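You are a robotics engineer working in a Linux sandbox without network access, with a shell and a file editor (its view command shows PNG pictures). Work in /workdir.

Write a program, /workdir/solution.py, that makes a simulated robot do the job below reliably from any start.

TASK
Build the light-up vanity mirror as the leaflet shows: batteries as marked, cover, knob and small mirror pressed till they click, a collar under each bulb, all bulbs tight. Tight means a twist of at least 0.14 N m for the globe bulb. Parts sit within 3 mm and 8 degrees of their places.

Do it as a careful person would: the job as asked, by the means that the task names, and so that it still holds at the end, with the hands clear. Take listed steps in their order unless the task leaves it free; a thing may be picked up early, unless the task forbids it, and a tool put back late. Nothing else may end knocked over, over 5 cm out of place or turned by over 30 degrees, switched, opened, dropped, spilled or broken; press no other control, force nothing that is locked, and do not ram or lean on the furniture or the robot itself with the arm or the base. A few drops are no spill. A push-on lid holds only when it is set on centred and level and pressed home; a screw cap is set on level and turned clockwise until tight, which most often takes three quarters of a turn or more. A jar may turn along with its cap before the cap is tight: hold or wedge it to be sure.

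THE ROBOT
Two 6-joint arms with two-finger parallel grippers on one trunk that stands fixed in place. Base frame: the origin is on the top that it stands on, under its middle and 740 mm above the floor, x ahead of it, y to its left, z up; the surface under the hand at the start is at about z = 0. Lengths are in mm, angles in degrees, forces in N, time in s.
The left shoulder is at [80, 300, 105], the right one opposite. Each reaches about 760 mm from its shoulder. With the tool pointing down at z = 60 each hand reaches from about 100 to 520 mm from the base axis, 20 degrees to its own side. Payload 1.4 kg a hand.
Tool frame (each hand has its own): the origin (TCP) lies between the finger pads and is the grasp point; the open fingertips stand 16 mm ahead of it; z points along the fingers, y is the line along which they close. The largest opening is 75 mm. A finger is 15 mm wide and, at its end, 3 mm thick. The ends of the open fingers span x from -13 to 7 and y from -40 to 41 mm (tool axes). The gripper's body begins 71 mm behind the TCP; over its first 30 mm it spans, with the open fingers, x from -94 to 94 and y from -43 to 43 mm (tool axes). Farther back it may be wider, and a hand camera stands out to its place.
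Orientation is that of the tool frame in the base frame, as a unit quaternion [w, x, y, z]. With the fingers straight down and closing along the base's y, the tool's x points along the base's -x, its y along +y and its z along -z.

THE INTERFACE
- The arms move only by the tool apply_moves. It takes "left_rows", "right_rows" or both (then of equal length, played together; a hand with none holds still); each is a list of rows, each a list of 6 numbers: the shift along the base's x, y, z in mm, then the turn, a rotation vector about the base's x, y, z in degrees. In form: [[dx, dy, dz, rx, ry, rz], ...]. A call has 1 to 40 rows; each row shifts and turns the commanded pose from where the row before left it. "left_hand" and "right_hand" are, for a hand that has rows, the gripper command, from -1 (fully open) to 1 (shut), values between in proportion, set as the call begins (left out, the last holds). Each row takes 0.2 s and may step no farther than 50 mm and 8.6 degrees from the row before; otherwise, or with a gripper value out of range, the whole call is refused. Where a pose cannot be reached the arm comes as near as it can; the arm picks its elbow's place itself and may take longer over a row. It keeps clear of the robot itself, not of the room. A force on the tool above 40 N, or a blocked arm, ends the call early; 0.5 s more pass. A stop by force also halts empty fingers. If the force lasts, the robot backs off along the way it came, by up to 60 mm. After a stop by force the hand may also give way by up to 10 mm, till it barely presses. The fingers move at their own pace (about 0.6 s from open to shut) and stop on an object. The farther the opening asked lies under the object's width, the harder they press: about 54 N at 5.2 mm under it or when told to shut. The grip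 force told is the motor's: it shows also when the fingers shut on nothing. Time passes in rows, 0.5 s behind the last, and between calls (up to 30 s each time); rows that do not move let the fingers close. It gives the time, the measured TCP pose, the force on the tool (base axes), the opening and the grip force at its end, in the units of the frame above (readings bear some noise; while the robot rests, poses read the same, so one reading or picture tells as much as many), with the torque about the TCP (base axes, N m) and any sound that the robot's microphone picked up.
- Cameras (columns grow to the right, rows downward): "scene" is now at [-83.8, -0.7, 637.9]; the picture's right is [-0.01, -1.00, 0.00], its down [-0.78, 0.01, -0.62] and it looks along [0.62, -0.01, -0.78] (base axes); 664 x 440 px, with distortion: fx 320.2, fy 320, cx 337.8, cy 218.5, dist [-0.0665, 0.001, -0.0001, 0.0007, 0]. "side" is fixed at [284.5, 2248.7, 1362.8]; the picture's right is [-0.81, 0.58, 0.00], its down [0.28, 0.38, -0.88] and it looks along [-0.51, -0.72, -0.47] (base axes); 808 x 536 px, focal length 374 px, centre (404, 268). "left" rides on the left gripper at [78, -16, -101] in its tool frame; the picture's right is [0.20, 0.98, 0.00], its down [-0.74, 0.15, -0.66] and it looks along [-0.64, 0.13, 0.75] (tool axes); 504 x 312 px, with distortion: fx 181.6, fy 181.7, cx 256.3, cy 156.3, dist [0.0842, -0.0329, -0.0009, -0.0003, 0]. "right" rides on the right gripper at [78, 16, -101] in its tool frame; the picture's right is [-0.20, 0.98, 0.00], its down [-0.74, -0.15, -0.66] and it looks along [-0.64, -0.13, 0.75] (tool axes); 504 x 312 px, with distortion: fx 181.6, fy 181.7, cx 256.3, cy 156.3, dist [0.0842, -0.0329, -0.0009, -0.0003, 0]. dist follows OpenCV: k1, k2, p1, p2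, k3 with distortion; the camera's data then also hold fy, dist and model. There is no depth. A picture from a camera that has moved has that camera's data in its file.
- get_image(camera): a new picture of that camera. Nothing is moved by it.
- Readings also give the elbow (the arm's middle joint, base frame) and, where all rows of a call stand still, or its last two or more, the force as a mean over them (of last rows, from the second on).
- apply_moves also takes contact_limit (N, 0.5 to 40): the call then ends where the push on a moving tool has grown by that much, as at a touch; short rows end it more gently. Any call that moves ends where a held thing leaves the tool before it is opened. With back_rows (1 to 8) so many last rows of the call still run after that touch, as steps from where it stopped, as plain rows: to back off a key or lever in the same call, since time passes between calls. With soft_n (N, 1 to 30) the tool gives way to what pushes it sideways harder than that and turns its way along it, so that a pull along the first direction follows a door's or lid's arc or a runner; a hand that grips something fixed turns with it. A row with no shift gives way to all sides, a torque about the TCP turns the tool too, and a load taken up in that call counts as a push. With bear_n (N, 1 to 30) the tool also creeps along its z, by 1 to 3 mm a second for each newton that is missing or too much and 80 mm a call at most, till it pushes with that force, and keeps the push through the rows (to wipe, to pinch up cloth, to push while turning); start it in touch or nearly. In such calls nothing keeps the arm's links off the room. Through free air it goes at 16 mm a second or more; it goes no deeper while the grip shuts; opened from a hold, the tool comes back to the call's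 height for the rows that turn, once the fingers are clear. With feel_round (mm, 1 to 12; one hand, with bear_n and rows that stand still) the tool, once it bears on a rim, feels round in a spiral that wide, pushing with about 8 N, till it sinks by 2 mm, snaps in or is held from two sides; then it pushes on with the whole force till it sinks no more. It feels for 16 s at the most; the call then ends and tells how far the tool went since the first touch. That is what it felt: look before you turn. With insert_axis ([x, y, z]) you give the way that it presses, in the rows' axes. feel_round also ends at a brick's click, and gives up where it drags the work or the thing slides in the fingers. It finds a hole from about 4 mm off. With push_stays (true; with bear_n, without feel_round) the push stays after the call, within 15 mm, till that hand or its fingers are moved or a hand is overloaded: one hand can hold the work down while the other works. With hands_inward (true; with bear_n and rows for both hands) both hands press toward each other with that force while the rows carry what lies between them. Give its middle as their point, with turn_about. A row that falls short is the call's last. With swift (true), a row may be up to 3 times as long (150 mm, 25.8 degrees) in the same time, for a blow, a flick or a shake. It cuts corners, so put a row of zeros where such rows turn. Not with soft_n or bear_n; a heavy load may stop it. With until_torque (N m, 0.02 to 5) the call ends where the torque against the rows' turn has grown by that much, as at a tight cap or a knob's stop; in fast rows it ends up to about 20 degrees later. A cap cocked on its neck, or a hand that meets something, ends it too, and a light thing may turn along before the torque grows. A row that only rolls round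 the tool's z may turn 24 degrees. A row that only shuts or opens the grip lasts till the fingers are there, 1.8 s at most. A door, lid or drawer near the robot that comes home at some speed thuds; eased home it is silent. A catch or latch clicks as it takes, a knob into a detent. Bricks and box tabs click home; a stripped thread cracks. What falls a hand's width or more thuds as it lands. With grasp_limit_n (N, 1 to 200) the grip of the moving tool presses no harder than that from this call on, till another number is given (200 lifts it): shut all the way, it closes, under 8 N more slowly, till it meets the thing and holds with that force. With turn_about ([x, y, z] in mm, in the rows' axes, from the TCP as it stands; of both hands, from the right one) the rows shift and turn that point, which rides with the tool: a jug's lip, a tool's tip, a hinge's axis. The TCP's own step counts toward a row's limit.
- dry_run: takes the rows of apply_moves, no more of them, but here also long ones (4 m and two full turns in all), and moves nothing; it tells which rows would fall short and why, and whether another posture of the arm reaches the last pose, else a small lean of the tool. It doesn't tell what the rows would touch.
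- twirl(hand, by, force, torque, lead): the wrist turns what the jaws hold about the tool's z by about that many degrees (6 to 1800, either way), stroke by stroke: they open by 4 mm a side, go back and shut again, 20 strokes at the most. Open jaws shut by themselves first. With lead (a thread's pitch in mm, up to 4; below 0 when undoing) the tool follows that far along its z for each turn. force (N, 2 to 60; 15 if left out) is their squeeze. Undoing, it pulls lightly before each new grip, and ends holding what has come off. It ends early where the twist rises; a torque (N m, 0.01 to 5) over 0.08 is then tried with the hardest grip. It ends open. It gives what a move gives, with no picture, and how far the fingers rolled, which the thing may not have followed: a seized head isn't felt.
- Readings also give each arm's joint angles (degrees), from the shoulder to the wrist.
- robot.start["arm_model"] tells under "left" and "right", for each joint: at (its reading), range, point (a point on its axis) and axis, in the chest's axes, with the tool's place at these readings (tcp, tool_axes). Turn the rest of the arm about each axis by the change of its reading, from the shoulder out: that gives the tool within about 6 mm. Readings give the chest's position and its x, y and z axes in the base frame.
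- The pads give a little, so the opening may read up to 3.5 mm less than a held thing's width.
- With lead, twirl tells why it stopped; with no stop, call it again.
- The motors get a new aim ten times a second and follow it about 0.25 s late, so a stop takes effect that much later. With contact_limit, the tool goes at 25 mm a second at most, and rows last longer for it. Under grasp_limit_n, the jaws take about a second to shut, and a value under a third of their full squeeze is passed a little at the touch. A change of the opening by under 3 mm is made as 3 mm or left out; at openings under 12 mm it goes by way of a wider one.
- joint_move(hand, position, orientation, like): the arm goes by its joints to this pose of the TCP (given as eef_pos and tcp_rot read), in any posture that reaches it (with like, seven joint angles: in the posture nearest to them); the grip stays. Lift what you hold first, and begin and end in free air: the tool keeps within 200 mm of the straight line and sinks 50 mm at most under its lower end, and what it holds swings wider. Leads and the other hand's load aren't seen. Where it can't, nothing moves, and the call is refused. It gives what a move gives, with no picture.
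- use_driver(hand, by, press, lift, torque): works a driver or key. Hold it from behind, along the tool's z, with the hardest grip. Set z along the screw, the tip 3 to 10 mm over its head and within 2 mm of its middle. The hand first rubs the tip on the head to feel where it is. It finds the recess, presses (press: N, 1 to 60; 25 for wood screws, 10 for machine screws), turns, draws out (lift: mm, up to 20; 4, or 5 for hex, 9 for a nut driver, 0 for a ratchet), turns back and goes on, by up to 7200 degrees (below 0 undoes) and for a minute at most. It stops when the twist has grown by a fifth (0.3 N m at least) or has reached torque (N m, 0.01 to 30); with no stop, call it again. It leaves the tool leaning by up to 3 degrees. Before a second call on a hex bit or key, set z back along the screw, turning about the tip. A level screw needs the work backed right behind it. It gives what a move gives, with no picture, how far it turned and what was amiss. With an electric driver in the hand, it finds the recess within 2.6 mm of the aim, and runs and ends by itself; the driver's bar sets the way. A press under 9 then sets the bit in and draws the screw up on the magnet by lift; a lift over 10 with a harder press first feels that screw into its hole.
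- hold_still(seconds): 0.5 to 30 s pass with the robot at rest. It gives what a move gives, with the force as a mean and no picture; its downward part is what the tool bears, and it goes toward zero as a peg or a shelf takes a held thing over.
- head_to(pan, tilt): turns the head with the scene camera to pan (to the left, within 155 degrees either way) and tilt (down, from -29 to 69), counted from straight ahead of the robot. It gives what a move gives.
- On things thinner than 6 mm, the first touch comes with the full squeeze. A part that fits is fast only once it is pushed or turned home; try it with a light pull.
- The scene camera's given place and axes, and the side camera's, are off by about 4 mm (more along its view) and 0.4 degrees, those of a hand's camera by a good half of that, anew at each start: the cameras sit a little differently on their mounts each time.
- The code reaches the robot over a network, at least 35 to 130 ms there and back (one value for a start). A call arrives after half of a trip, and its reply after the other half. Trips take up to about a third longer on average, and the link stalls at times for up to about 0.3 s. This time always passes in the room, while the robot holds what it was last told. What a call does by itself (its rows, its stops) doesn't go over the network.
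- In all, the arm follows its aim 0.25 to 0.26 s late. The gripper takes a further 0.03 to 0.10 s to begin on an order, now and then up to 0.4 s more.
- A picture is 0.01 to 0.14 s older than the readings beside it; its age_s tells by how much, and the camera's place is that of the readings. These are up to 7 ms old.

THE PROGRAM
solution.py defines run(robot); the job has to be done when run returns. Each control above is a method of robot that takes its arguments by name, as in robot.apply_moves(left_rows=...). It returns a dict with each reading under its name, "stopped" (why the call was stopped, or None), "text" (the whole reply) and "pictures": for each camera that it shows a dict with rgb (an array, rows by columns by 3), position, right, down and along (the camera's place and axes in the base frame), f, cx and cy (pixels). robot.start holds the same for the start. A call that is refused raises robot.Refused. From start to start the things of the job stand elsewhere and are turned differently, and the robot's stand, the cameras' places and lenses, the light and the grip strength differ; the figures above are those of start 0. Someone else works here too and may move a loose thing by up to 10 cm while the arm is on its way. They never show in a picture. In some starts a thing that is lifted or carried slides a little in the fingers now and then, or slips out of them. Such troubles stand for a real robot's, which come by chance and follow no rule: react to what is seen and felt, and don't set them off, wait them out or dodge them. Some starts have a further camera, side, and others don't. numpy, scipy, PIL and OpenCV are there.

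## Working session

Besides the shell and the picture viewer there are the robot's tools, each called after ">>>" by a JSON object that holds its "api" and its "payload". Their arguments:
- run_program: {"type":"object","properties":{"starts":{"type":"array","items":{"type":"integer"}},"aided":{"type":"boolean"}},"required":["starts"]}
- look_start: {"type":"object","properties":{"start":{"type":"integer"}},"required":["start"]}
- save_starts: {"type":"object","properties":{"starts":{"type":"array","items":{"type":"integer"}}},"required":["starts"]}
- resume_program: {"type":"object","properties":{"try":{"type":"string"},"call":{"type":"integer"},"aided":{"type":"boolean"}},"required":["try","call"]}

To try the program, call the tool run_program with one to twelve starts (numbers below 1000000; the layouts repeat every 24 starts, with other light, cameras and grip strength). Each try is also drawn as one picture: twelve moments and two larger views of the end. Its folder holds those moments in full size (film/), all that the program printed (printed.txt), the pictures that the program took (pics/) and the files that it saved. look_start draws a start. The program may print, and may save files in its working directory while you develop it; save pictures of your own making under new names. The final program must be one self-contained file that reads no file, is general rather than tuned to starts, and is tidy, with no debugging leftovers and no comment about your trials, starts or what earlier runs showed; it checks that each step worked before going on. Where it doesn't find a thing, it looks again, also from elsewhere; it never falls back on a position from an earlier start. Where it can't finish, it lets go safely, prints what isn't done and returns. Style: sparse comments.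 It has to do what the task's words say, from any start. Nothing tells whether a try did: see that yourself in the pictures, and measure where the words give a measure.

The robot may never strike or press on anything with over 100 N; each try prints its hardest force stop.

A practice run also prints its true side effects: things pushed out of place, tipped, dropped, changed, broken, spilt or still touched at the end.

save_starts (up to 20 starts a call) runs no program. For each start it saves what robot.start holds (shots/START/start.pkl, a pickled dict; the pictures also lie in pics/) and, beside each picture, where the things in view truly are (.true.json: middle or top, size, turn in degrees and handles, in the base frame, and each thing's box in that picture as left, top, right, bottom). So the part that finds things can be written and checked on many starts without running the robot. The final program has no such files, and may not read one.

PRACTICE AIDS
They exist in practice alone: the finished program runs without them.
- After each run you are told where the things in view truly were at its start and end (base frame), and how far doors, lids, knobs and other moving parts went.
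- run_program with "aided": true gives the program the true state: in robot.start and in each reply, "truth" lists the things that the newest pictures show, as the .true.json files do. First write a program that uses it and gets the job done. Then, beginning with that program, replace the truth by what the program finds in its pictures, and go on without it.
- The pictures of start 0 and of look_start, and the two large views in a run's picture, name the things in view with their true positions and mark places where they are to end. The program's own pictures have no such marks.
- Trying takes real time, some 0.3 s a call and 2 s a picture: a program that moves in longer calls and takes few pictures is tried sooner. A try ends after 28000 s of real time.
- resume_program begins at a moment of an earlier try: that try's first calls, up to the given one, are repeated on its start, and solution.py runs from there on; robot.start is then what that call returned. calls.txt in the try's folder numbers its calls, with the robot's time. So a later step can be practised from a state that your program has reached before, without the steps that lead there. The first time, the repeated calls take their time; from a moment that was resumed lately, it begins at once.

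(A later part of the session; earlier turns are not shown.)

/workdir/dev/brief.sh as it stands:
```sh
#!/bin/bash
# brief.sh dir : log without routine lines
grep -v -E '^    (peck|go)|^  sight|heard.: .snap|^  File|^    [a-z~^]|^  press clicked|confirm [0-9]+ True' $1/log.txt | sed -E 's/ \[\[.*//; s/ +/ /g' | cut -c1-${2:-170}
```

View /workdir/runs/029_start17/film.png

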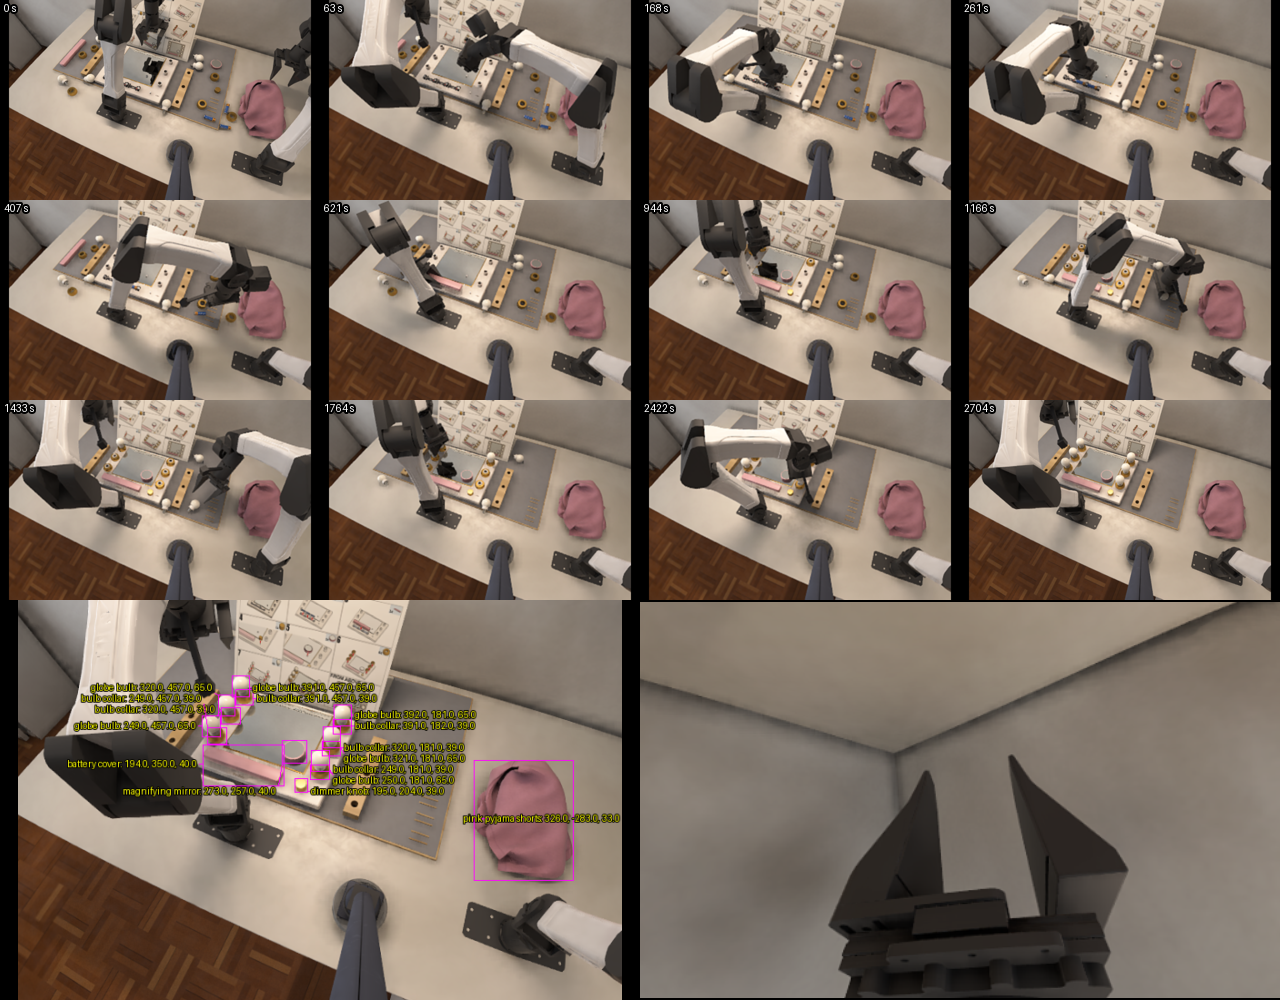

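```bash
cd /workdir && dev/brief.sh runs/029_start17 150 | grep -v -E '^ (spot|weigh|shut)|^MB' | cut -c1-150; echo; dev/brief.sh runs/029_start32 150 | grep -v -E '^ (spot|weigh|shut)|^MB' | sed -n '/seat 6/,$p'
```

```text
SCAN 744 call 54 col83(-218,247,9) bul72(119,300,30) col66(-9,333,17) bat64(-127,-462,13) col63(-69,-480,13) bul62(-127,191,30) bul61(-181,334,20) bul
== seat 0 battery call 54 clock 134.2 frame [281.9 317.1 -0.8]
PLAN battery left cost 21 spread 34 tilts 8 10 [-127.2 -462.1 12.8 -76.4 1.9] -> [-100. -28. 37.] 0s call 54
 press NO CLICK 6 [-99. -29.9 38.7 -89.1 1.7]
== seat 1 battery call 91 clock 197.7 frame [282.2 317.5 -0.9]
PLAN battery left cost 22 spread 34 tilts 1 0 [-113.5 -393.8 15.4 -74.7 1.1] -> [-100. 32. 37.] 0s call 91
== seat 2 battery call 137 clock 261.1 frame [282.2 317.2 -0.9]
RELAY battery right cost 35 spread 25 tilts 10 0 [ -38.5 -454.9 8.1 -4.2 0.1] -> [ -19.1 -398.7 15. ] 3s call 137
PRINT trying again: no hold on the battery
SCAN 94 call 161 col59(-63,-343,23) bat58(-37,-453,12) col54(-68,-480,12) kno41(33,-398,18)
RELAY battery right cost 44 spread 70 tilts 2 0 [ -37.4 -453. 11.6 -3.4 1.9] -> [ 20. -318.5 15. ] 4s call 161
PRINT trying again: no hold on the battery
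SCAN 94 call 184 col71(-70,-481,14) bat52(-39,-454,8) kno42(32,-395,21)
RELAY battery right cost 80 spread 25 tilts 28 20 [ -38.8 -454.3 7.6 -13.2 0.1] -> [ -80.1 -339. 15. ] 6s call 184
PLAN battery left cost 24 spread 34 tilts 14 14 [ -79.9 -338.9 15. 120.9 20. ] -> [-100. 92. 37.] 6s call 203
PRINT trying again: the battery lies otherwise
PLAN battery left cost 27 spread 34 tilts 15 14 [-103.1 -351.5 15.3 109.8 20.2] -> [-100. 92. 37.] 5s call 211
== seat 3 cover call 236 clock 456.1 frame [282.4 317.1 -0.9]
PLAN cover left cost 23 spread 41 tilts 20 0 [ -9.5 398.4 20.3 -0.2 19.5] -> [-100. 32. 40.] 0s call 236
PRINT trying again: the cover lies otherwise
PLAN cover left cost 19 spread 50 tilts 0 0 [-10.6 394. 18.5 -0.1 0.4] -> [-100. 32. 40.] 0s call 243
 press NO CLICK 6 [-101.4 28. 45.4 -89.1 1.6]
 call 414 apply_moves {'stops so far': 1, 'stopped in row 3 (left hand)': 'the arm was blocked; the commanded pose is now the measured one'}
PRINT trying again: the left arm was stopped: stopped in row 3 (left hand): the arm was blocked; the commanded pose is now the measured one
 call 415 apply_moves {'stops so far': 1}
 call 416 joint_move {'stops so far': 1}
 call 417 apply_moves {'stops so far': 1}
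 call 418 apply_moves {'stops so far': 1}
 call 419 apply_moves {'stops so far': 1}
 call 420 apply_moves {'stops so far': 1}
 call 421 apply_moves {'stops so far': 1}
 call 423 apply_moves {'stops so far': 1}
 call 425 apply_moves {'stops so far': 1}
 call 427 apply_moves {'stops so far': 1}
SCAN 116 call 428 col64(-10,333,16) cov63(-35,392,17) col39(56,297,16) bul35(116,300,29)
PLAN cover left cost 19 spread 50 tilts 3 0 [-34.6 392.1 18.9 -0.9 2.9] -> [-100. 32. 40.] 1s call 428
 call 429 apply_moves {'stops so far': 1}
 call 430 apply_moves {'stops so far': 1}
 call 432 apply_moves {'stops so far': 1}
 call 434 apply_moves {'stops so far': 1}
 call 435 apply_moves {'stops so far': 1}
 call 436 apply_moves {'stops so far': 1}
 call 437 apply_moves {'stops so far': 1}
 call 439 apply_moves {'stops so far': 1}
 call 441 apply_moves {'stops so far': 1}
 call 443 apply_moves {'stops so far': 1}
 call 444 apply_moves {'stops so far': 1}
 call 445 apply_moves {'stops so far': 1}
 call 446 apply_moves {'stops so far': 1}
 call 447 apply_moves {'stops so far': 1}
 call 448 apply_moves {'stops so far': 1}
 call 449 apply_moves {'stops so far': 1}
 call 450 apply_moves {'stops so far': 1}
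 call 451 apply_moves {'stops so far': 1}
 call 452 apply_moves {'stops so far': 1}
 call 454 apply_moves {'stops so far': 1}
 call 455 apply_moves {'stops so far': 1}
 call 456 apply_moves {'stops so far': 1}
 call 457 apply_moves {'stops so far': 1}
 call 458 apply_moves {'stops so far': 1}
 call 459 apply_moves {'stops so far': 1}
 call 460 apply_moves {'stops so far': 1}
 press NO CLICK 6 [-100.3 32.7 38.7 89.6 2.8]
 call 463 apply_moves {'stops so far': 1}
== seat 4 knob call 463 clock 781.4 frame [282.8 316.6 -1. ]
PLAN knob left cost 8 spread 46 tilts 11 10 [ 32.3 -393.9 20.7 0.5 3.5] -> [-100. -115. 39.] 0s call 463
 call 464 apply_moves {'stops so far': 1}
 call 465 apply_moves {'stops so far': 1}
 call 467 apply_moves {'stops so far': 1}
 call 469 apply_moves {'stops so far': 1}
 call 470 apply_moves {'stops so far': 1}
 call 471 apply_moves {'stops so far': 1}
 call 472 apply_moves {'stops so far': 1}
 call 474 apply_moves {'stops so far': 1}
 call 476 apply_moves {'stops so far': 1}
 call 478 apply_moves {'stops so far': 1}
 call 479 apply_moves {'stops so far': 1}
 call 480 apply_moves {'stops so far': 1}
 call 481 apply_moves {'stops so far': 1}
 call 482 apply_moves {'stops so far': 1}
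 call 483 apply_moves {'stops so far': 1}
 call 484 apply_moves {'stops so far': 1}
 call 486 apply_moves {'stops so far': 1}
 call 487 apply_moves {'stops so far': 1}
 call 488 apply_moves {'stops so far': 1}
 call 490 apply_moves {'stops so far': 1}
 call 491 apply_moves {'stops so far': 1}
 call 492 apply_moves {'stops so far': 1}
== seat 5 small mirror call 492 clock 821.4 frame [282.5 316.1 -0.8]
PLAN small mirror left cost 26 spread 75 tilts 27 30 [ 185.4 -351.6 16.2 2.5 3.1] -> [-22. -62. 40.] 0s call 492
 call 493 apply_moves {'stops so far': 1}
 call 494 apply_moves {'stops so far': 1}
 call 496 apply_moves {'stops so far': 1}
 call 498 apply_moves {'stops so far': 1}
 call 499 apply_moves {'stops so far': 1}
 call 500 apply_moves {'stops so far': 1}
 call 501 apply_moves {'stops so far': 1}
 call 503 apply_moves {'stops so far': 1}
 call 505 apply_moves {'stops so far': 1}
 call 507 apply_moves {'stops so far': 1}
 call 508 apply_moves {'stops so far': 1}
 call 509 apply_moves {'stops so far': 1}
 call 510 apply_moves {'stops so far': 1}
 call 511 apply_moves {'stops so far': 1}
 call 513 apply_moves {'stops so far': 1}
 call 514 apply_moves {'stops so far': 1}
 call 516 apply_moves {'stops so far': 1}
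 call 517 apply_moves {'stops so far': 1}
 call 518 apply_moves {'stops so far': 1}
== seat 6 collar call 518 clock 857.5 frame [282.5 316.2 -0.8]
PLAN collar left cost 9 spread 64 tilts 1 0 [-218.9 247.7 9.2 4.1 0.8] -> [ 97. 138. 39.] 0s call 518
 call 519 apply_moves {'stops so far': 1}
 call 520 apply_moves {'stops so far': 1}
 call 522 apply_moves {'stops so far': 1}
 call 524 apply_moves {'stops so far': 1}
 call 525 apply_moves {'stops so far': 1}
 call 526 apply_moves {'stops so far': 1}
 call 527 apply_moves {'stops so far': 1}
 call 529 apply_moves {'stops so far': 1}
 call 531 apply_moves {'stops so far': 1}
 call 533 apply_moves {'stops so far': 1}
 call 534 apply_moves {'stops so far': 1}
 call 535 apply_moves {'stops so far': 1}
 call 537 apply_moves {'stops so far': 1}
 call 538 apply_moves {'stops so far': 1}
== seat 7 collar call 539 clock 890.2 frame [283.1 317.6 -1. ]
PLAN collar left cost 7 spread 64 tilts 1 0 [-10.4 332.1 17.2 0.9 0.8] -> [ 97. -138. 39.] 0s call 539
 call 540 apply_moves {'stops so far': 1}
 call 541 apply_moves {'stops so far': 1}
 call 543 apply_moves {'stops so far': 1}
 call 545 apply_moves {'stops so far': 1}
 call 546 apply_moves {'stops so far': 1}
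 call 547 apply_moves {'stops so far': 1}
 call 548 apply_moves {'stops so far': 1}
 call 550 apply_moves {'stops so far': 1}
 call 552 apply_moves {'stops so far': 1}
 call 554 apply_moves {'stops so far': 1}
 call 555 apply_moves {'stops so far': 1}
 call 556 apply_moves {'stops so far': 1}
 call 558 apply_moves {'stops so far': 1}
 call 559 apply_moves {'stops so far': 1}
== seat 8 collar call 560 clock 921.3 frame [283. 316. -1.]
PLAN collar left cost 7 spread 64 tilts 3 0 [ 55.7 297.2 17.6 8.1 2.5] -> [ 26. 138. 39.] 0s call 560
 call 561 apply_moves {'stops so far': 1}
 call 562 apply_moves {'stops so far': 1}
 call 564 apply_moves {'stops so far': 1}
 call 566 apply_moves {'stops so far': 1}
 call 567 apply_moves {'stops so far': 1}
 call 568 apply_moves {'stops so far': 1}
 call 569 apply_moves {'stops so far': 1}
 call 571 apply_moves {'stops so far': 1}
 call 573 apply_moves {'stops so far': 1}
 call 575 apply_moves {'stops so far': 1}
 call 576 apply_moves {'stops so far': 1}
 call 577 apply_moves {'stops so far': 1}
 call 578 apply_moves {'stops so far': 1}
 call 579 apply_moves {'stops so far': 1}
 call 581 apply_moves {'stops so far': 1}
 call 582 apply_moves {'stops so far': 1}
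== seat 9 collar call 583 clock 957.5 frame [282.7 316.4 -1. ]
PLAN collar left cost 10 spread 64 tilts 11 10 [ -69. -480.5 14.3 2.8 1. ] -> [ 26. -138. 39.] 0s call 583
 call 584 apply_moves {'stops so far': 1}
 call 585 apply_moves {'stops so far': 1}
 call 587 apply_moves {'stops so far': 1}
 call 589 apply_moves {'stops so far': 1}
 call 590 apply_moves {'stops so far': 1}
 call 591 apply_moves {'stops so far': 1}
 call 592 apply_moves {'stops so far': 1}
 call 594 apply_moves {'stops so far': 1}
 call 596 apply_moves {'stops so far': 1}
 call 598 apply_moves {'stops so far': 1}
 call 599 apply_moves {'stops so far': 1}
 call 600 apply_moves {'stops so far': 1}
 call 602 apply_moves {'stops so far': 1}
 call 603 apply_moves {'stops so far': 1}
== seat 10 collar call 604 clock 989.9 frame [282.6 316.1 -1. ]
 call 605 apply_moves {'stops so far': 1}
 call 607 apply_moves {'stops so far': 1}
 call 609 apply_moves {'stops so far': 1}
 call 611 apply_moves {'stops so far': 1}
 call 613 apply_moves {'stops so far': 1}
 call 615 apply_moves {'stops so far': 1}
 call 617 apply_moves {'stops so far': 1}
 call 619 apply_moves {'stops so far': 1}
 call 621 apply_moves {'stops so far': 1}
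 call 622 apply_moves {'stops so far': 1}
 call 624 apply_moves {'stops so far': 1}
 call 626 apply_moves {'stops so far': 1}
SCAN 887 call 627 bul77(-120,-200,29) bul76(-181,333,20) bul72(120,300,29) bul60(137,-275,28) bul57(-128,189,29) col52(-60,-342,20) bul43(186,-264,27)
PRINT trying again: no collar was in sight
 call 628 apply_moves {'stops so far': 1}
 call 629 apply_moves {'stops so far': 1}
PLAN collar left cost 5 spread 64 tilts 1 0 [ -60.4 -341.8 20.4 0.3 0.7] -> [-45. 138. 39.] 0s call 630
 call 631 apply_moves {'stops so far': 1}
 call 632 apply_moves {'stops so far': 1}
 call 634 apply_moves {'stops so far': 1}
 call 636 apply_moves {'stops so far': 1}
 call 637 apply_moves {'stops so far': 1}
 call 638 apply_moves {'stops so far': 1}
 call 639 apply_moves {'stops so far': 1}
 call 641 apply_moves {'stops so far': 1}
 call 643 apply_moves {'stops so far': 1}
 call 645 apply_moves {'stops so far': 1}
 call 646 apply_moves {'stops so far': 1}
 call 647 apply_moves {'stops so far': 1}
 call 648 apply_moves {'stops so far': 1}
 call 649 apply_moves {'stops so far': 1}
 call 650 apply_moves {'stops so far': 1}
 call 651 apply_moves {'stops so far': 1}
 call 652 apply_moves {'stops so far': 1}
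 call 653 apply_moves {'stops so far': 1}
 call 654 apply_moves {'stops so far': 1}
 call 656 apply_moves {'stops so far': 1}
 call 657 apply_moves {'stops so far': 1}
== seat 11 collar call 658 clock 1097.2 frame [282. 316.7 -0.9]
PLAN collar left cost 8 spread 64 tilts 11 10 [ 104.2 -362.7 17.2 -0.1 0.8] -> [ -45. -138. 39.] 0s call 658
 call 659 apply_moves {'stops so far': 1}
 call 660 apply_moves {'stops so far': 1}
 call 662 apply_moves {'stops so far': 1}
 call 664 apply_moves {'stops so far': 1}
 call 665 apply_moves {'stops so far': 1}
 call 666 apply_moves {'stops so far': 1}
 call 667 apply_moves {'stops so far': 1}
 call 669 apply_moves {'stops so far': 1}
 call 671 apply_moves {'stops so far': 1}
 call 673 apply_moves {'stops so far': 1}
 call 674 apply_moves {'stops so far': 1}
 call 675 apply_moves {'stops so far': 1}
 call 676 apply_moves {'stops so far': 1}
 call 677 apply_moves {'stops so far': 1}
 call 678 apply_moves {'stops so far': 1}
 call 679 apply_moves {'stops so far': 1}
 call 680 apply_moves {'stops so far': 1}
 call 682 apply_moves {'stops so far': 1}
 call 683 apply_moves {'stops so far': 1}
== seat 12 bulb call 684 clock 1134.0 frame [281.5 315.8 -1. ]
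RELAY bulb left cost 37 spread 60 tilts 13 14 [ 120.6 300.1 28.9 -112.9 72.9] -> [ -18.3 -337.4 28. ] 6s call 684
 call 685 apply_moves {'stops so far': 1}
 call 686 apply_moves {'stops so far': 1}
 call 688 apply_moves {'stops so far': 1}
 call 690 apply_moves {'stops so far': 1}
 call 691 apply_moves {'stops so far': 1}
 call 692 apply_moves {'stops so far': 1}
 call 693 apply_moves {'stops so far': 1}
 call 695 apply_moves {'stops so far': 1}
 call 697 apply_moves {'stops so far': 1}
 call 698 apply_moves {'stops so far': 1}
 call 699 apply_moves {'stops so far': 1}
PLAN bulb left cost 31 spread 60 tilts 33 40 [ -18.9 -337.4 28. -149.1 73.5] -> [ 97. 138. 78.] 1s call 699
 call 700 apply_moves {'stops so far': 1}
 call 701 apply_moves {'stops so far': 1}
 call 703 apply_moves {'stops so far': 1}
 call 705 apply_moves {'stops so far': 1}
 call 706 apply_moves {'stops so far': 1}
 call 707 apply_moves {'stops so far': 1}
 call 708 apply_moves {'stops so far': 1}
 call 710 apply_moves {'stops so far': 1}
 call 712 apply_moves {'stops so far': 1}
 call 714 apply_moves {'stops so far': 1}
 call 715 apply_moves {'stops so far': 1}
 call 716 apply_moves {'stops so far': 1}
 call 717 apply_moves {'stops so far': 1}
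 call 718 apply_moves {'stops so far': 1}
 call 719 apply_moves {'stops so far': 1}
 call 721 apply_moves {'stops so far': 1}
 call 722 apply_moves {'stops so far': 1}
 call 724 apply_moves {'stops so far': 1}
 call 725 apply_moves {'stops so far': 1}
 call 727 apply_moves {'stops so far': 1}
 call 728 apply_moves {'stops so far': 1}
 call 730 apply_moves {'stops so far': 1}
 call 731 apply_moves {'stops so far': 1}
 call 732 apply_moves {'stops so far': 1}
 call 733 apply_moves {'stops so far': 1}
 call 735 apply_moves {'stops so far': 1}
 call 736 apply_moves {'stops so far': 1}
 call 737 apply_moves {'stops so far': 1}
 call 738 apply_moves {'stops so far': 1}
 call 740 apply_moves {'stops so far': 1}
 call 741 apply_moves {'stops so far': 1}
 call 742 apply_moves {'stops so far': 1}
 call 743 apply_moves {'stops so far': 1}
 call 745 apply_moves {'stops so far': 1}
 call 746 apply_moves {'stops so far': 1}
 call 747 apply_moves {'stops so far': 1}
 call 748 apply_moves {'stops so far': 1}
 call 750 apply_moves {'stops so far': 1}
 call 751 apply_moves {'stops so far': 1}
 call 752 apply_moves {'stops so far': 1}
 call 753 apply_moves {'stops so far': 1}
 call 755 apply_moves {'stops so far': 1}
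 call 756 apply_moves {'stops so far': 1}
 call 757 apply_moves {'stops so far': 1}
 call 758 apply_moves {'stops so far': 1}
 call 760 apply_moves {'stops so far': 1}
 call 761 apply_moves {'stops so far': 1}
 call 762 apply_moves {'stops so far': 1}
 call 763 apply_moves {'stops so far': 1}
 call 764 apply_moves {'stops so far': 1}
 call 765 apply_moves {'stops so far': 1}
 call 766 apply_moves {'stops so far': 1}
 call 767 apply_moves {'stops so far': 1}
 call 768 apply_moves {'stops so far': 1}
 call 769 apply_moves {'stops so far': 1}
 call 770 apply_moves {'stops so far': 1}
 call 771 apply_moves {'stops so far': 1}
< truncated lines 307-625 >
... so far': 1}
 call 1151 apply_moves {'stops so far': 1}
 call 1152 apply_moves {'stops so far': 1}
 call 1153 apply_moves {'stops so far': 1}
 call 1154 apply_moves {'stops so far': 1}
 call 1155 apply_moves {'stops so far': 1}
 call 1156 apply_moves {'stops so far': 1}
 call 1157 apply_moves {'stops so far': 1}
 call 1158 apply_moves {'stops so far': 1}
PRINT trying again: no hold on the bulb
 call 1159 apply_moves {'stops so far': 1}
 call 1160 apply_moves {'stops so far': 1}
 call 1161 apply_moves {'stops so far': 1}
 call 1163 apply_moves {'stops so far': 1}
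 call 1165 apply_moves {'stops so far': 1}
 call 1167 apply_moves {'stops so far': 1}
 call 1169 apply_moves {'stops so far': 1}
SCAN 109 call 1169 bul75(-120,-199,28)
RELAY bulb left cost 62 spread 49 tilts 14 14 [-120.1 -199.2 28.5 -22.1 71.6] -> [-183.3 321.9 20. ] 8s call 1169
 call 1170 apply_moves {'stops so far': 1}
 call 1171 apply_moves {'stops so far': 1}
 call 1173 apply_moves {'stops so far': 1}
 call 1175 apply_moves {'stops so far': 1}
 call 1176 apply_moves {'stops so far': 1}
 call 1177 apply_moves {'stops so far': 1}
 call 1178 apply_moves {'stops so far': 1}
 call 1180 apply_moves {'stops so far': 1}
 call 1182 apply_moves {'stops so far': 1}
 call 1183 apply_moves {'stops so far': 1}
 call 1184 apply_moves {'stops so far': 1}
PLAN bulb left cost 38 spread 60 tilts 28 45 [-183.2 321.9 20. 1. 73.5] -> [ -45. -138. 78.] 8s call 1184
 call 1185 apply_moves {'stops so far': 1}
 call 1186 apply_moves {'stops so far': 1}
 call 1188 apply_moves {'stops so far': 1}
 call 1190 apply_moves {'stops so far': 1}
 call 1191 apply_moves {'stops so far': 1}
 call 1192 apply_moves {'stops so far': 1}
 call 1193 apply_moves {'stops so far': 1}
 call 1195 apply_moves {'stops so far': 1}
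 call 1197 apply_moves {'stops so far': 1}
 call 1199 apply_moves {'stops so far': 1}
 call 1200 apply_moves {'stops so far': 1}
 call 1201 apply_moves {'stops so far': 1}
 call 1202 apply_moves {'stops so far': 1}
 call 1203 apply_moves {'stops so far': 1}
 call 1204 apply_moves {'stops so far': 1}
 call 1205 apply_moves {'stops so far': 1}
 call 1206 apply_moves {'stops so far': 1}
 call 1207 apply_moves {'stops so far': 1}
 call 1208 apply_moves {'stops so far': 1}
 call 1209 apply_moves {'stops so far': 1}
 call 1210 apply_moves {'stops so far': 1}
 call 1211 apply_moves {'stops so far': 1}
 call 1212 apply_moves {'stops so far': 1}
 call 1213 apply_moves {'stops so far': 1}
 call 1214 apply_moves {'stops so far': 1}
 call 1215 apply_moves {'stops so far': 1}
 call 1216 apply_moves {'stops so far': 1}
 call 1217 apply_moves {'stops so far': 1}
 call 1218 apply_moves {'stops so far': 1}
 call 1219 apply_moves {'stops so far': 1}
 call 1220 apply_moves {'stops so far': 1}
 call 1221 apply_moves {'stops so far': 1}
 call 1222 apply_moves {'stops so far': 1}
 call 1223 apply_moves {'stops so far': 1}
 call 1224 apply_moves {'stops so far': 1}
 call 1225 apply_moves {'stops so far': 1}
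 call 1226 apply_moves {'stops so far': 1}
 call 1227 apply_moves {'stops so far': 1}
 call 1228 apply_moves {'stops so far': 1}
 call 1229 apply_moves {'stops so far': 1}
 call 1230 apply_moves {'stops so far': 1}
 call 1231 apply_moves {'stops so far': 1}
 call 1232 apply_moves {'stops so far': 1}
 call 1233 apply_moves {'stops so far': 1}
 call 1234 apply_moves {'stops so far': 1}
 call 1236 apply_moves {'stops so far': 1}
 call 1237 apply_moves {'stops so far': 1}
 call 1238 apply_moves {'stops so far': 1}
 call 1239 apply_moves {'stops so far': 1}
 call 1240 apply_moves {'stops so far': 1}
 call 1241 apply_moves {'stops so far': 1}
 call 1242 apply_moves {'stops so far': 1}
 call 1243 apply_moves {'stops so far': 1}
 call 1244 apply_moves {'stops so far': 1}
 call 1245 apply_moves {'stops so far': 1}
 call 1246 apply_moves {'stops so far': 1}
 call 1247 apply_moves {'stops so far': 1}
 call 1248 apply_moves {'stops so far': 1}
 call 1249 apply_moves {'stops so far': 1}
 call 1250 apply_moves {'stops so far': 1}
 call 1251 apply_moves {'stops so far': 1}
 call 1252 apply_moves {'stops so far': 1}
 call 1253 apply_moves {'stops so far': 1}
 call 1254 apply_moves {'stops so far': 1}
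 call 1255 apply_moves {'stops so far': 1}
 call 1256 apply_moves {'stops so far': 1}
 call 1257 apply_moves {'stops so far': 1}
 call 1258 apply_moves {'stops so far': 1}
 call 1259 apply_moves {'stops so far': 1}
 call 1260 apply_moves {'stops so far': 1}
 call 1261 apply_moves {'stops so far': 1}
 call 1262 apply_moves {'stops so far': 1}
 call 1263 apply_moves {'stops so far': 1}
 call 1264 apply_moves {'stops so far': 1}
 call 1265 apply_moves {'stops so far': 1}
 call 1266 apply_moves {'stops so far': 1}
 call 1267 apply_moves {'stops so far': 1}
 call 1268 apply_moves {'stops so far': 1}
 call 1269 apply_moves {'stops so far': 1}
 call 1270 apply_moves {'stops so far': 1}
 call 1272 apply_moves {'stops so far': 1}
 call 1273 apply_moves {'stops so far': 1}
 call 1274 apply_moves {'stops so far': 1}
 call 1275 apply_moves {'stops so far': 1}
 call 1276 apply_moves {'stops so far': 1}
 call 1277 apply_moves {'stops so far': 1}
 call 1278 apply_moves {'stops so far': 1}
 call 1279 apply_moves {'stops so far': 1}
 call 1280 apply_moves {'stops so far': 1}
 call 1281 apply_moves {'stops so far': 1}
 call 1282 apply_moves {'stops so far': 1}
 call 1283 apply_moves {'stops so far': 1}
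 call 1284 apply_moves {'stops so far': 1}
 call 1285 apply_moves {'stops so far': 1}
 call 1286 apply_moves {'stops so far': 1}
 call 1287 apply_moves {'stops so far': 1}
 call 1288 apply_moves {'stops so far': 1}
 call 1289 apply_moves {'stops so far': 1}
 call 1290 apply_moves {'stops so far': 1}
 call 1291 apply_moves {'stops so far': 1}
 call 1292 apply_moves {'stops so far': 1}
 call 1293 apply_moves {'stops so far': 1}
 call 1294 apply_moves {'stops so far': 1}
 call 1295 apply_moves {'stops so far': 1}
 call 1296 apply_moves {'stops so far': 1}
 call 1297 apply_moves {'stops so far': 1}
 call 1298 apply_moves {'stops so far': 1}
 call 1299 apply_moves {'stops so far': 1}
 call 1300 apply_moves {'stops so far': 1}
 call 1301 apply_moves {'stops so far': 1}
 call 1302 apply_moves {'stops so far': 1}
 call 1303 apply_moves {'stops so far': 1}
 call 1304 apply_moves {'stops so far': 1}
 call 1305 apply_moves {'stops so far': 1}
 call 1307 apply_moves {'stops so far': 1}
 call 1308 apply_moves {'stops so far': 1}
 call 1309 apply_moves {'stops so far': 1}
 call 1310 apply_moves {'stops so far': 1}
 call 1311 apply_moves {'stops so far': 1}
 call 1312 apply_moves {'stops so far': 1}
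 call 1313 apply_moves {'stops so far': 1}
 call 1314 apply_moves {'stops so far': 1}
 call 1315 apply_moves {'stops so far': 1}
 call 1316 apply_moves {'stops so far': 1}
 call 1317 apply_moves {'stops so far': 1}
 call 1318 apply_moves {'stops so far': 1}
 call 1319 apply_moves {'stops so far': 1}
 call 1320 apply_moves {'stops so far': 1}
 call 1321 apply_moves {'stops so far': 1}
 call 1322 apply_moves {'stops so far': 1}
 call 1323 apply_moves {'stops so far': 1}
 call 1324 apply_moves {'stops so far': 1}
 call 1325 apply_moves {'stops so far': 1}
 call 1326 apply_moves {'stops so far': 1}
 call 1327 apply_moves {'stops so far': 1}
 call 1328 apply_moves {'stops so far': 1}
 call 1329 apply_moves {'stops so far': 1}
 call 1330 apply_moves {'stops so far': 1}
 call 1331 apply_moves {'stops so far': 1}
 call 1332 apply_moves {'stops so far': 1}
 call 1333 apply_moves {'stops so far': 1}
PRINT trying again: the bulb does not go in
 call 1335 apply_moves {'stops so far': 1}
 call 1336 apply_moves {'stops so far': 1}
 call 1337 apply_moves {'stops so far': 1}
 call 1338 apply_moves {'stops so far': 1}
 call 1339 apply_moves {'stops so far': 1}
 call 1340 apply_moves {'stops so far': 1}
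 call 1342 apply_moves {'stops so far': 1}
 call 1344 apply_moves {'stops so far': 1}
 call 1346 apply_moves {'stops so far': 1}
SCAN 98 call 1347 bul74(-210,320,23)
PLAN bulb left cost 30 spread 60 tilts 35 40 [-209.6 319.9 22.6 3.6 72.5] -> [ -45. -138. 78.] 9s call 1347
 call 1348 apply_moves {'stops so far': 1}
 call 1349 apply_moves {'stops so far': 1}
 call 1351 apply_moves {'stops so far': 1}
 call 1353 apply_moves {'stops so far': 1}
 call 1354 apply_moves {'stops so far': 1}
 call 1355 apply_moves {'stops so far': 1}
 call 1356 apply_moves {'stops so far': 1}
 call 1358 apply_moves {'stops so far': 1}
 call 1360 apply_moves {'stops so far': 1}
 call 1362 apply_moves {'stops so far': 1}
 call 1363 apply_moves {'stops so far': 1}
 call 1364 apply_moves {'stops so far': 1}
 call 1365 apply_moves {'stops so far': 1}
 call 1366 apply_moves {'stops so far': 1}
 call 1367 apply_moves {'stops so far': 1}
 call 1368 apply_moves {'stops so far': 1}
 call 1369 apply_moves {'stops so far': 1}
 call 1371 apply_moves {'stops so far': 1}
 call 1372 apply_moves {'stops so far': 1}
 call 1374 apply_moves {'stops so far': 1}
 call 1375 apply_moves {'stops so far': 1}
 call 1377 apply_moves {'stops so far': 1}
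 call 1378 apply_moves {'stops so far': 1}
 call 1380 apply_moves {'stops so far': 1}
 call 1381 apply_moves {'stops so far': 1}
 call 1382 apply_moves {'stops so far': 1}
 call 1383 apply_moves {'stops so far': 1}
 call 1385 apply_moves {'stops so far': 1}
 call 1386 apply_moves {'stops so far': 1}
 call 1387 apply_moves {'stops so far': 1}
 call 1388 apply_moves {'stops so far': 1}
 call 1390 apply_moves {'stops so far': 1}
 call 1391 apply_moves {'stops so far': 1}
 call 1392 apply_moves {'stops so far': 1}
 call 1393 apply_moves {'stops so far': 1}
 call 1395 apply_moves {'stops so far': 1}
 call 1396 apply_moves {'stops so far': 1}
 call 1397 apply_moves {'stops so far': 1}
 call 1398 apply_moves {'stops so far': 1}
 call 1400 apply_moves {'stops so far': 1}
 call 1401 apply_moves {'stops so far': 1}
 call 1402 apply_moves {'stops so far': 1}
 call 1403 apply_moves {'stops so far': 1}
 call 1405 apply_moves {'stops so far': 1}
 call 1406 apply_moves {'stops so far': 1}
 call 1407 apply_moves {'stops so far': 1}
 call 1408 apply_moves {'stops so far': 1}
 call 1410 apply_moves {'stops so far': 1}
 call 1411 apply_moves {'stops so far': 1}
 call 1412 apply_moves {'stops so far': 1}
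 call 1413 apply_moves {'stops so far': 1}
 call 1414 apply_moves {'stops so far': 1}
 call 1415 apply_moves {'stops so far': 1}
 call 1416 apply_moves {'stops so far': 1}
 call 1417 apply_moves {'stops so far': 1}
 call 1418 apply_moves {'stops so far': 1}
 call 1419 apply_moves {'stops so far': 1}
 call 1420 apply_moves {'stops so far': 1}
 call 1421 apply_moves {'stops so far': 1}
 call 1422 apply_moves {'stops so far': 1}
 screw True 1150 idle 0.07 2 5 9 7 7 9 32 41 42 true [-45, -139, 66] y-1 t0
PRINT the mirror is built
 call 1423 apply_moves {'stops so far': 1}
 call 1424 apply_moves {'stops so far': 1}
 call 1425 apply_moves {'stops so far': 1}
END call 1425 clock 2703.7 real 4395 cpu 157 MB 388

== seat 6 collar call 311 clock 559.3 frame [284.9 222. -0.3]
PLAN collar left cost 6 spread 64 tilts 1 0 [-32.1 339.9 17.5 0.9 0.6] -> [ 97. 138. 39.] 0s call 311
== seat 7 collar call 371 clock 643.0 frame [286. 222.8 -0.5]
PLAN collar left cost 6 spread 64 tilts 2 0 [-264.4 261.6 9.5 -2.7 2.3] -> [ 97. -138. 39.] 1s call 371
PRINT trying again: the collar does not go in
SCAN 65 call 519 col80(-264,262,7)
PLAN collar left cost 7 spread 64 tilts 1 0 [132.6 271.1 17.2 1.7 1. ] -> [ 97. -138. 39.] 1s call 519
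== seat 8 collar call 562 clock 934.5 frame [286.1 221. -0.5]
PLAN collar left cost 6 spread 64 tilts 0 0 [ -94.5 -316.5 17.1 0.3 0.3] -> [ 26. 138. 39.] 1s call 562
== seat 9 collar call 620 clock 1018.2 frame [285.5 221. -0.5]
PLAN collar left cost 8 spread 64 tilts 8 10 [ -7.7 -316.2 17.8 0.1 2.3] -> [ 26. -138. 39.] 0s call 620
== seat 10 collar call 671 clock 1091.6 frame [285.6 221. -0.4]
PLAN collar left cost 5 spread 64 tilts 1 0 [-263.5 262.6 9.1 0.4 0.6] -> [-45. 138. 39.] 0s call 671
== seat 11 collar call 697 clock 1132.6 frame [285.7 221.3 -0.5]
PLAN collar right cost 7 spread 64 tilts 11 10 [ 201.9 -337.8 18. -0.6 0.7] -> [ -45. -138. 39.] 0s call 697
== seat 12 bulb call 739 clock 1192.6 frame [284.7 220.9 -0.5]
PLAN bulb left cost 16 spread 60 tilts 15 15 [ -9. -237.9 56.9 0.5 0. ] -> [ 97. 138. 78.] 1s call 739
 screw True 1150 idle 0.05 5 7 8 11 8 10 35 43 47 true [97, 138, 66] y42 t0
== seat 13 bulb call 817 clock 1371.0 frame [285.6 221.1 -0.6]
PLAN bulb left cost 17 spread 60 tilts 25 25 [-13.8 242.9 56.7 0.6 0. ] -> [ 97. -138. 78.] 1s call 817
 screw True 1150 idle 0.01 6 4 10 8 11 6 36 41 38 true [97, -138, 66] y42 t0
== seat 14 bulb call 888 clock 1530.5 frame [285.7 220.9 -0.5]
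RELAY bulb left cost 35 spread 60 tilts 13 15 [142.3 388.9 28.9 18.6 75.2] -> [-86.9 382.3 28. ] 10s call 888
PRINT trying again: the bulb lies otherwise
PLAN bulb left cost 31 spread 60 tilts 37 30 [148.7 385.8 37.7 50.6 54.5] -> [ 26. 138. 78.] 0s call 895
PRINT trying again: the bulb lies otherwise
RELAY bulb right cost 44 spread 49 tilts 0 0 [ 63.3 -283.1 29.2 149.6 73.6] -> [ 1.9 -336.4 28. ] 11s call 902
PLAN bulb left cost 30 spread 60 tilts 33 40 [ 1.9 -336.4 28. -179.4 73.5] -> [ 26. 138. 78.] 0s call 918
 screw True 1150 idle 0.01 7 5 6 8 4 6 22 47 40 true [27, 138, 66] y-109 t0
== seat 15 bulb call 989 clock 1775.8 frame [285.2 220.7 -0.6]
PLAN bulb left cost 48 spread 50 tilts 45 35 [-107.4 284.4 28.9 174.8 74.1] -> [ 26. -138. 78.] 18s call 989
 screw True 1150 idle 0.04 7 8 3 7 9 8 29 44 45 true [27, -138, 66] y-10 t0
== seat 16 bulb call 1062 clock 1961.5 frame [285.5 220.5 -0.8]
RELAY bulb right cost 47 spread 49 tilts 14 0 [-143.2 -251.7 28.8 -172. 86.5] -> [ 3.6 -336.3 28. ] 7s call 1062
PLAN bulb left cost 28 spread 60 tilts 33 40 [ 3.6 -336.3 28. 137.4 73.5] -> [-45. 138. 78.] 0s call 1078
PRINT trying again: the bulb does not go in
SCAN 114 call 1254 bul82(10,-361,29)
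PLAN bulb left cost 30 spread 60 tilts 35 40 [ 10. -360.8 29.1 -161.7 72.8] -> [-45. 138. 78.] 0s call 1254
PRINT trying again: no hold on the bulb
 confirm 1364 False 0.30 [-0.6 -1.5 -0.6] 0.0 true [-58, 95, 50] y47 t74
PRINT trying again: the bulb is not home
SCAN 112 call 1373 bul80(-66,105,52)
PLAN bulb left cost 13 spread 60 tilts 8 25 [-65.8 104.6 68.5 51.1 17.5] -> [-45. 138. 78.] 0s call 1373
PRINT trying again: the bulb lies otherwise
PLAN bulb left cost 45 spread 50 tilts 22 25 [-65.7 103.7 63.5 46.3 47.3] -> [-45. 138. 78.] 12s call 1382
PRINT trying again: the bulb lies otherwise
RELAY bulb left cost 54 spread 49 tilts 25 14 [-63.6 106.4 52.3 30.2 74.4] -> [-90.2 402.2 28. ] 5s call 1387
PRINT trying again: no hold on the bulb
SCAN 103 call 1410 bul78(-66,106,53)
RELAY bulb left cost 45 spread 24 tilts 14 0 [-65.7 106.4 53.4 116.5 73.8] -> [-107.7 341.3 28. ] 5s call 1410
PRINT trying again: no hold on the bulb
Traceback (most recent call last):
RuntimeError: too many troubles

END call 1423 clock 2613.3 real 4128 cpu 142 MB 390
```

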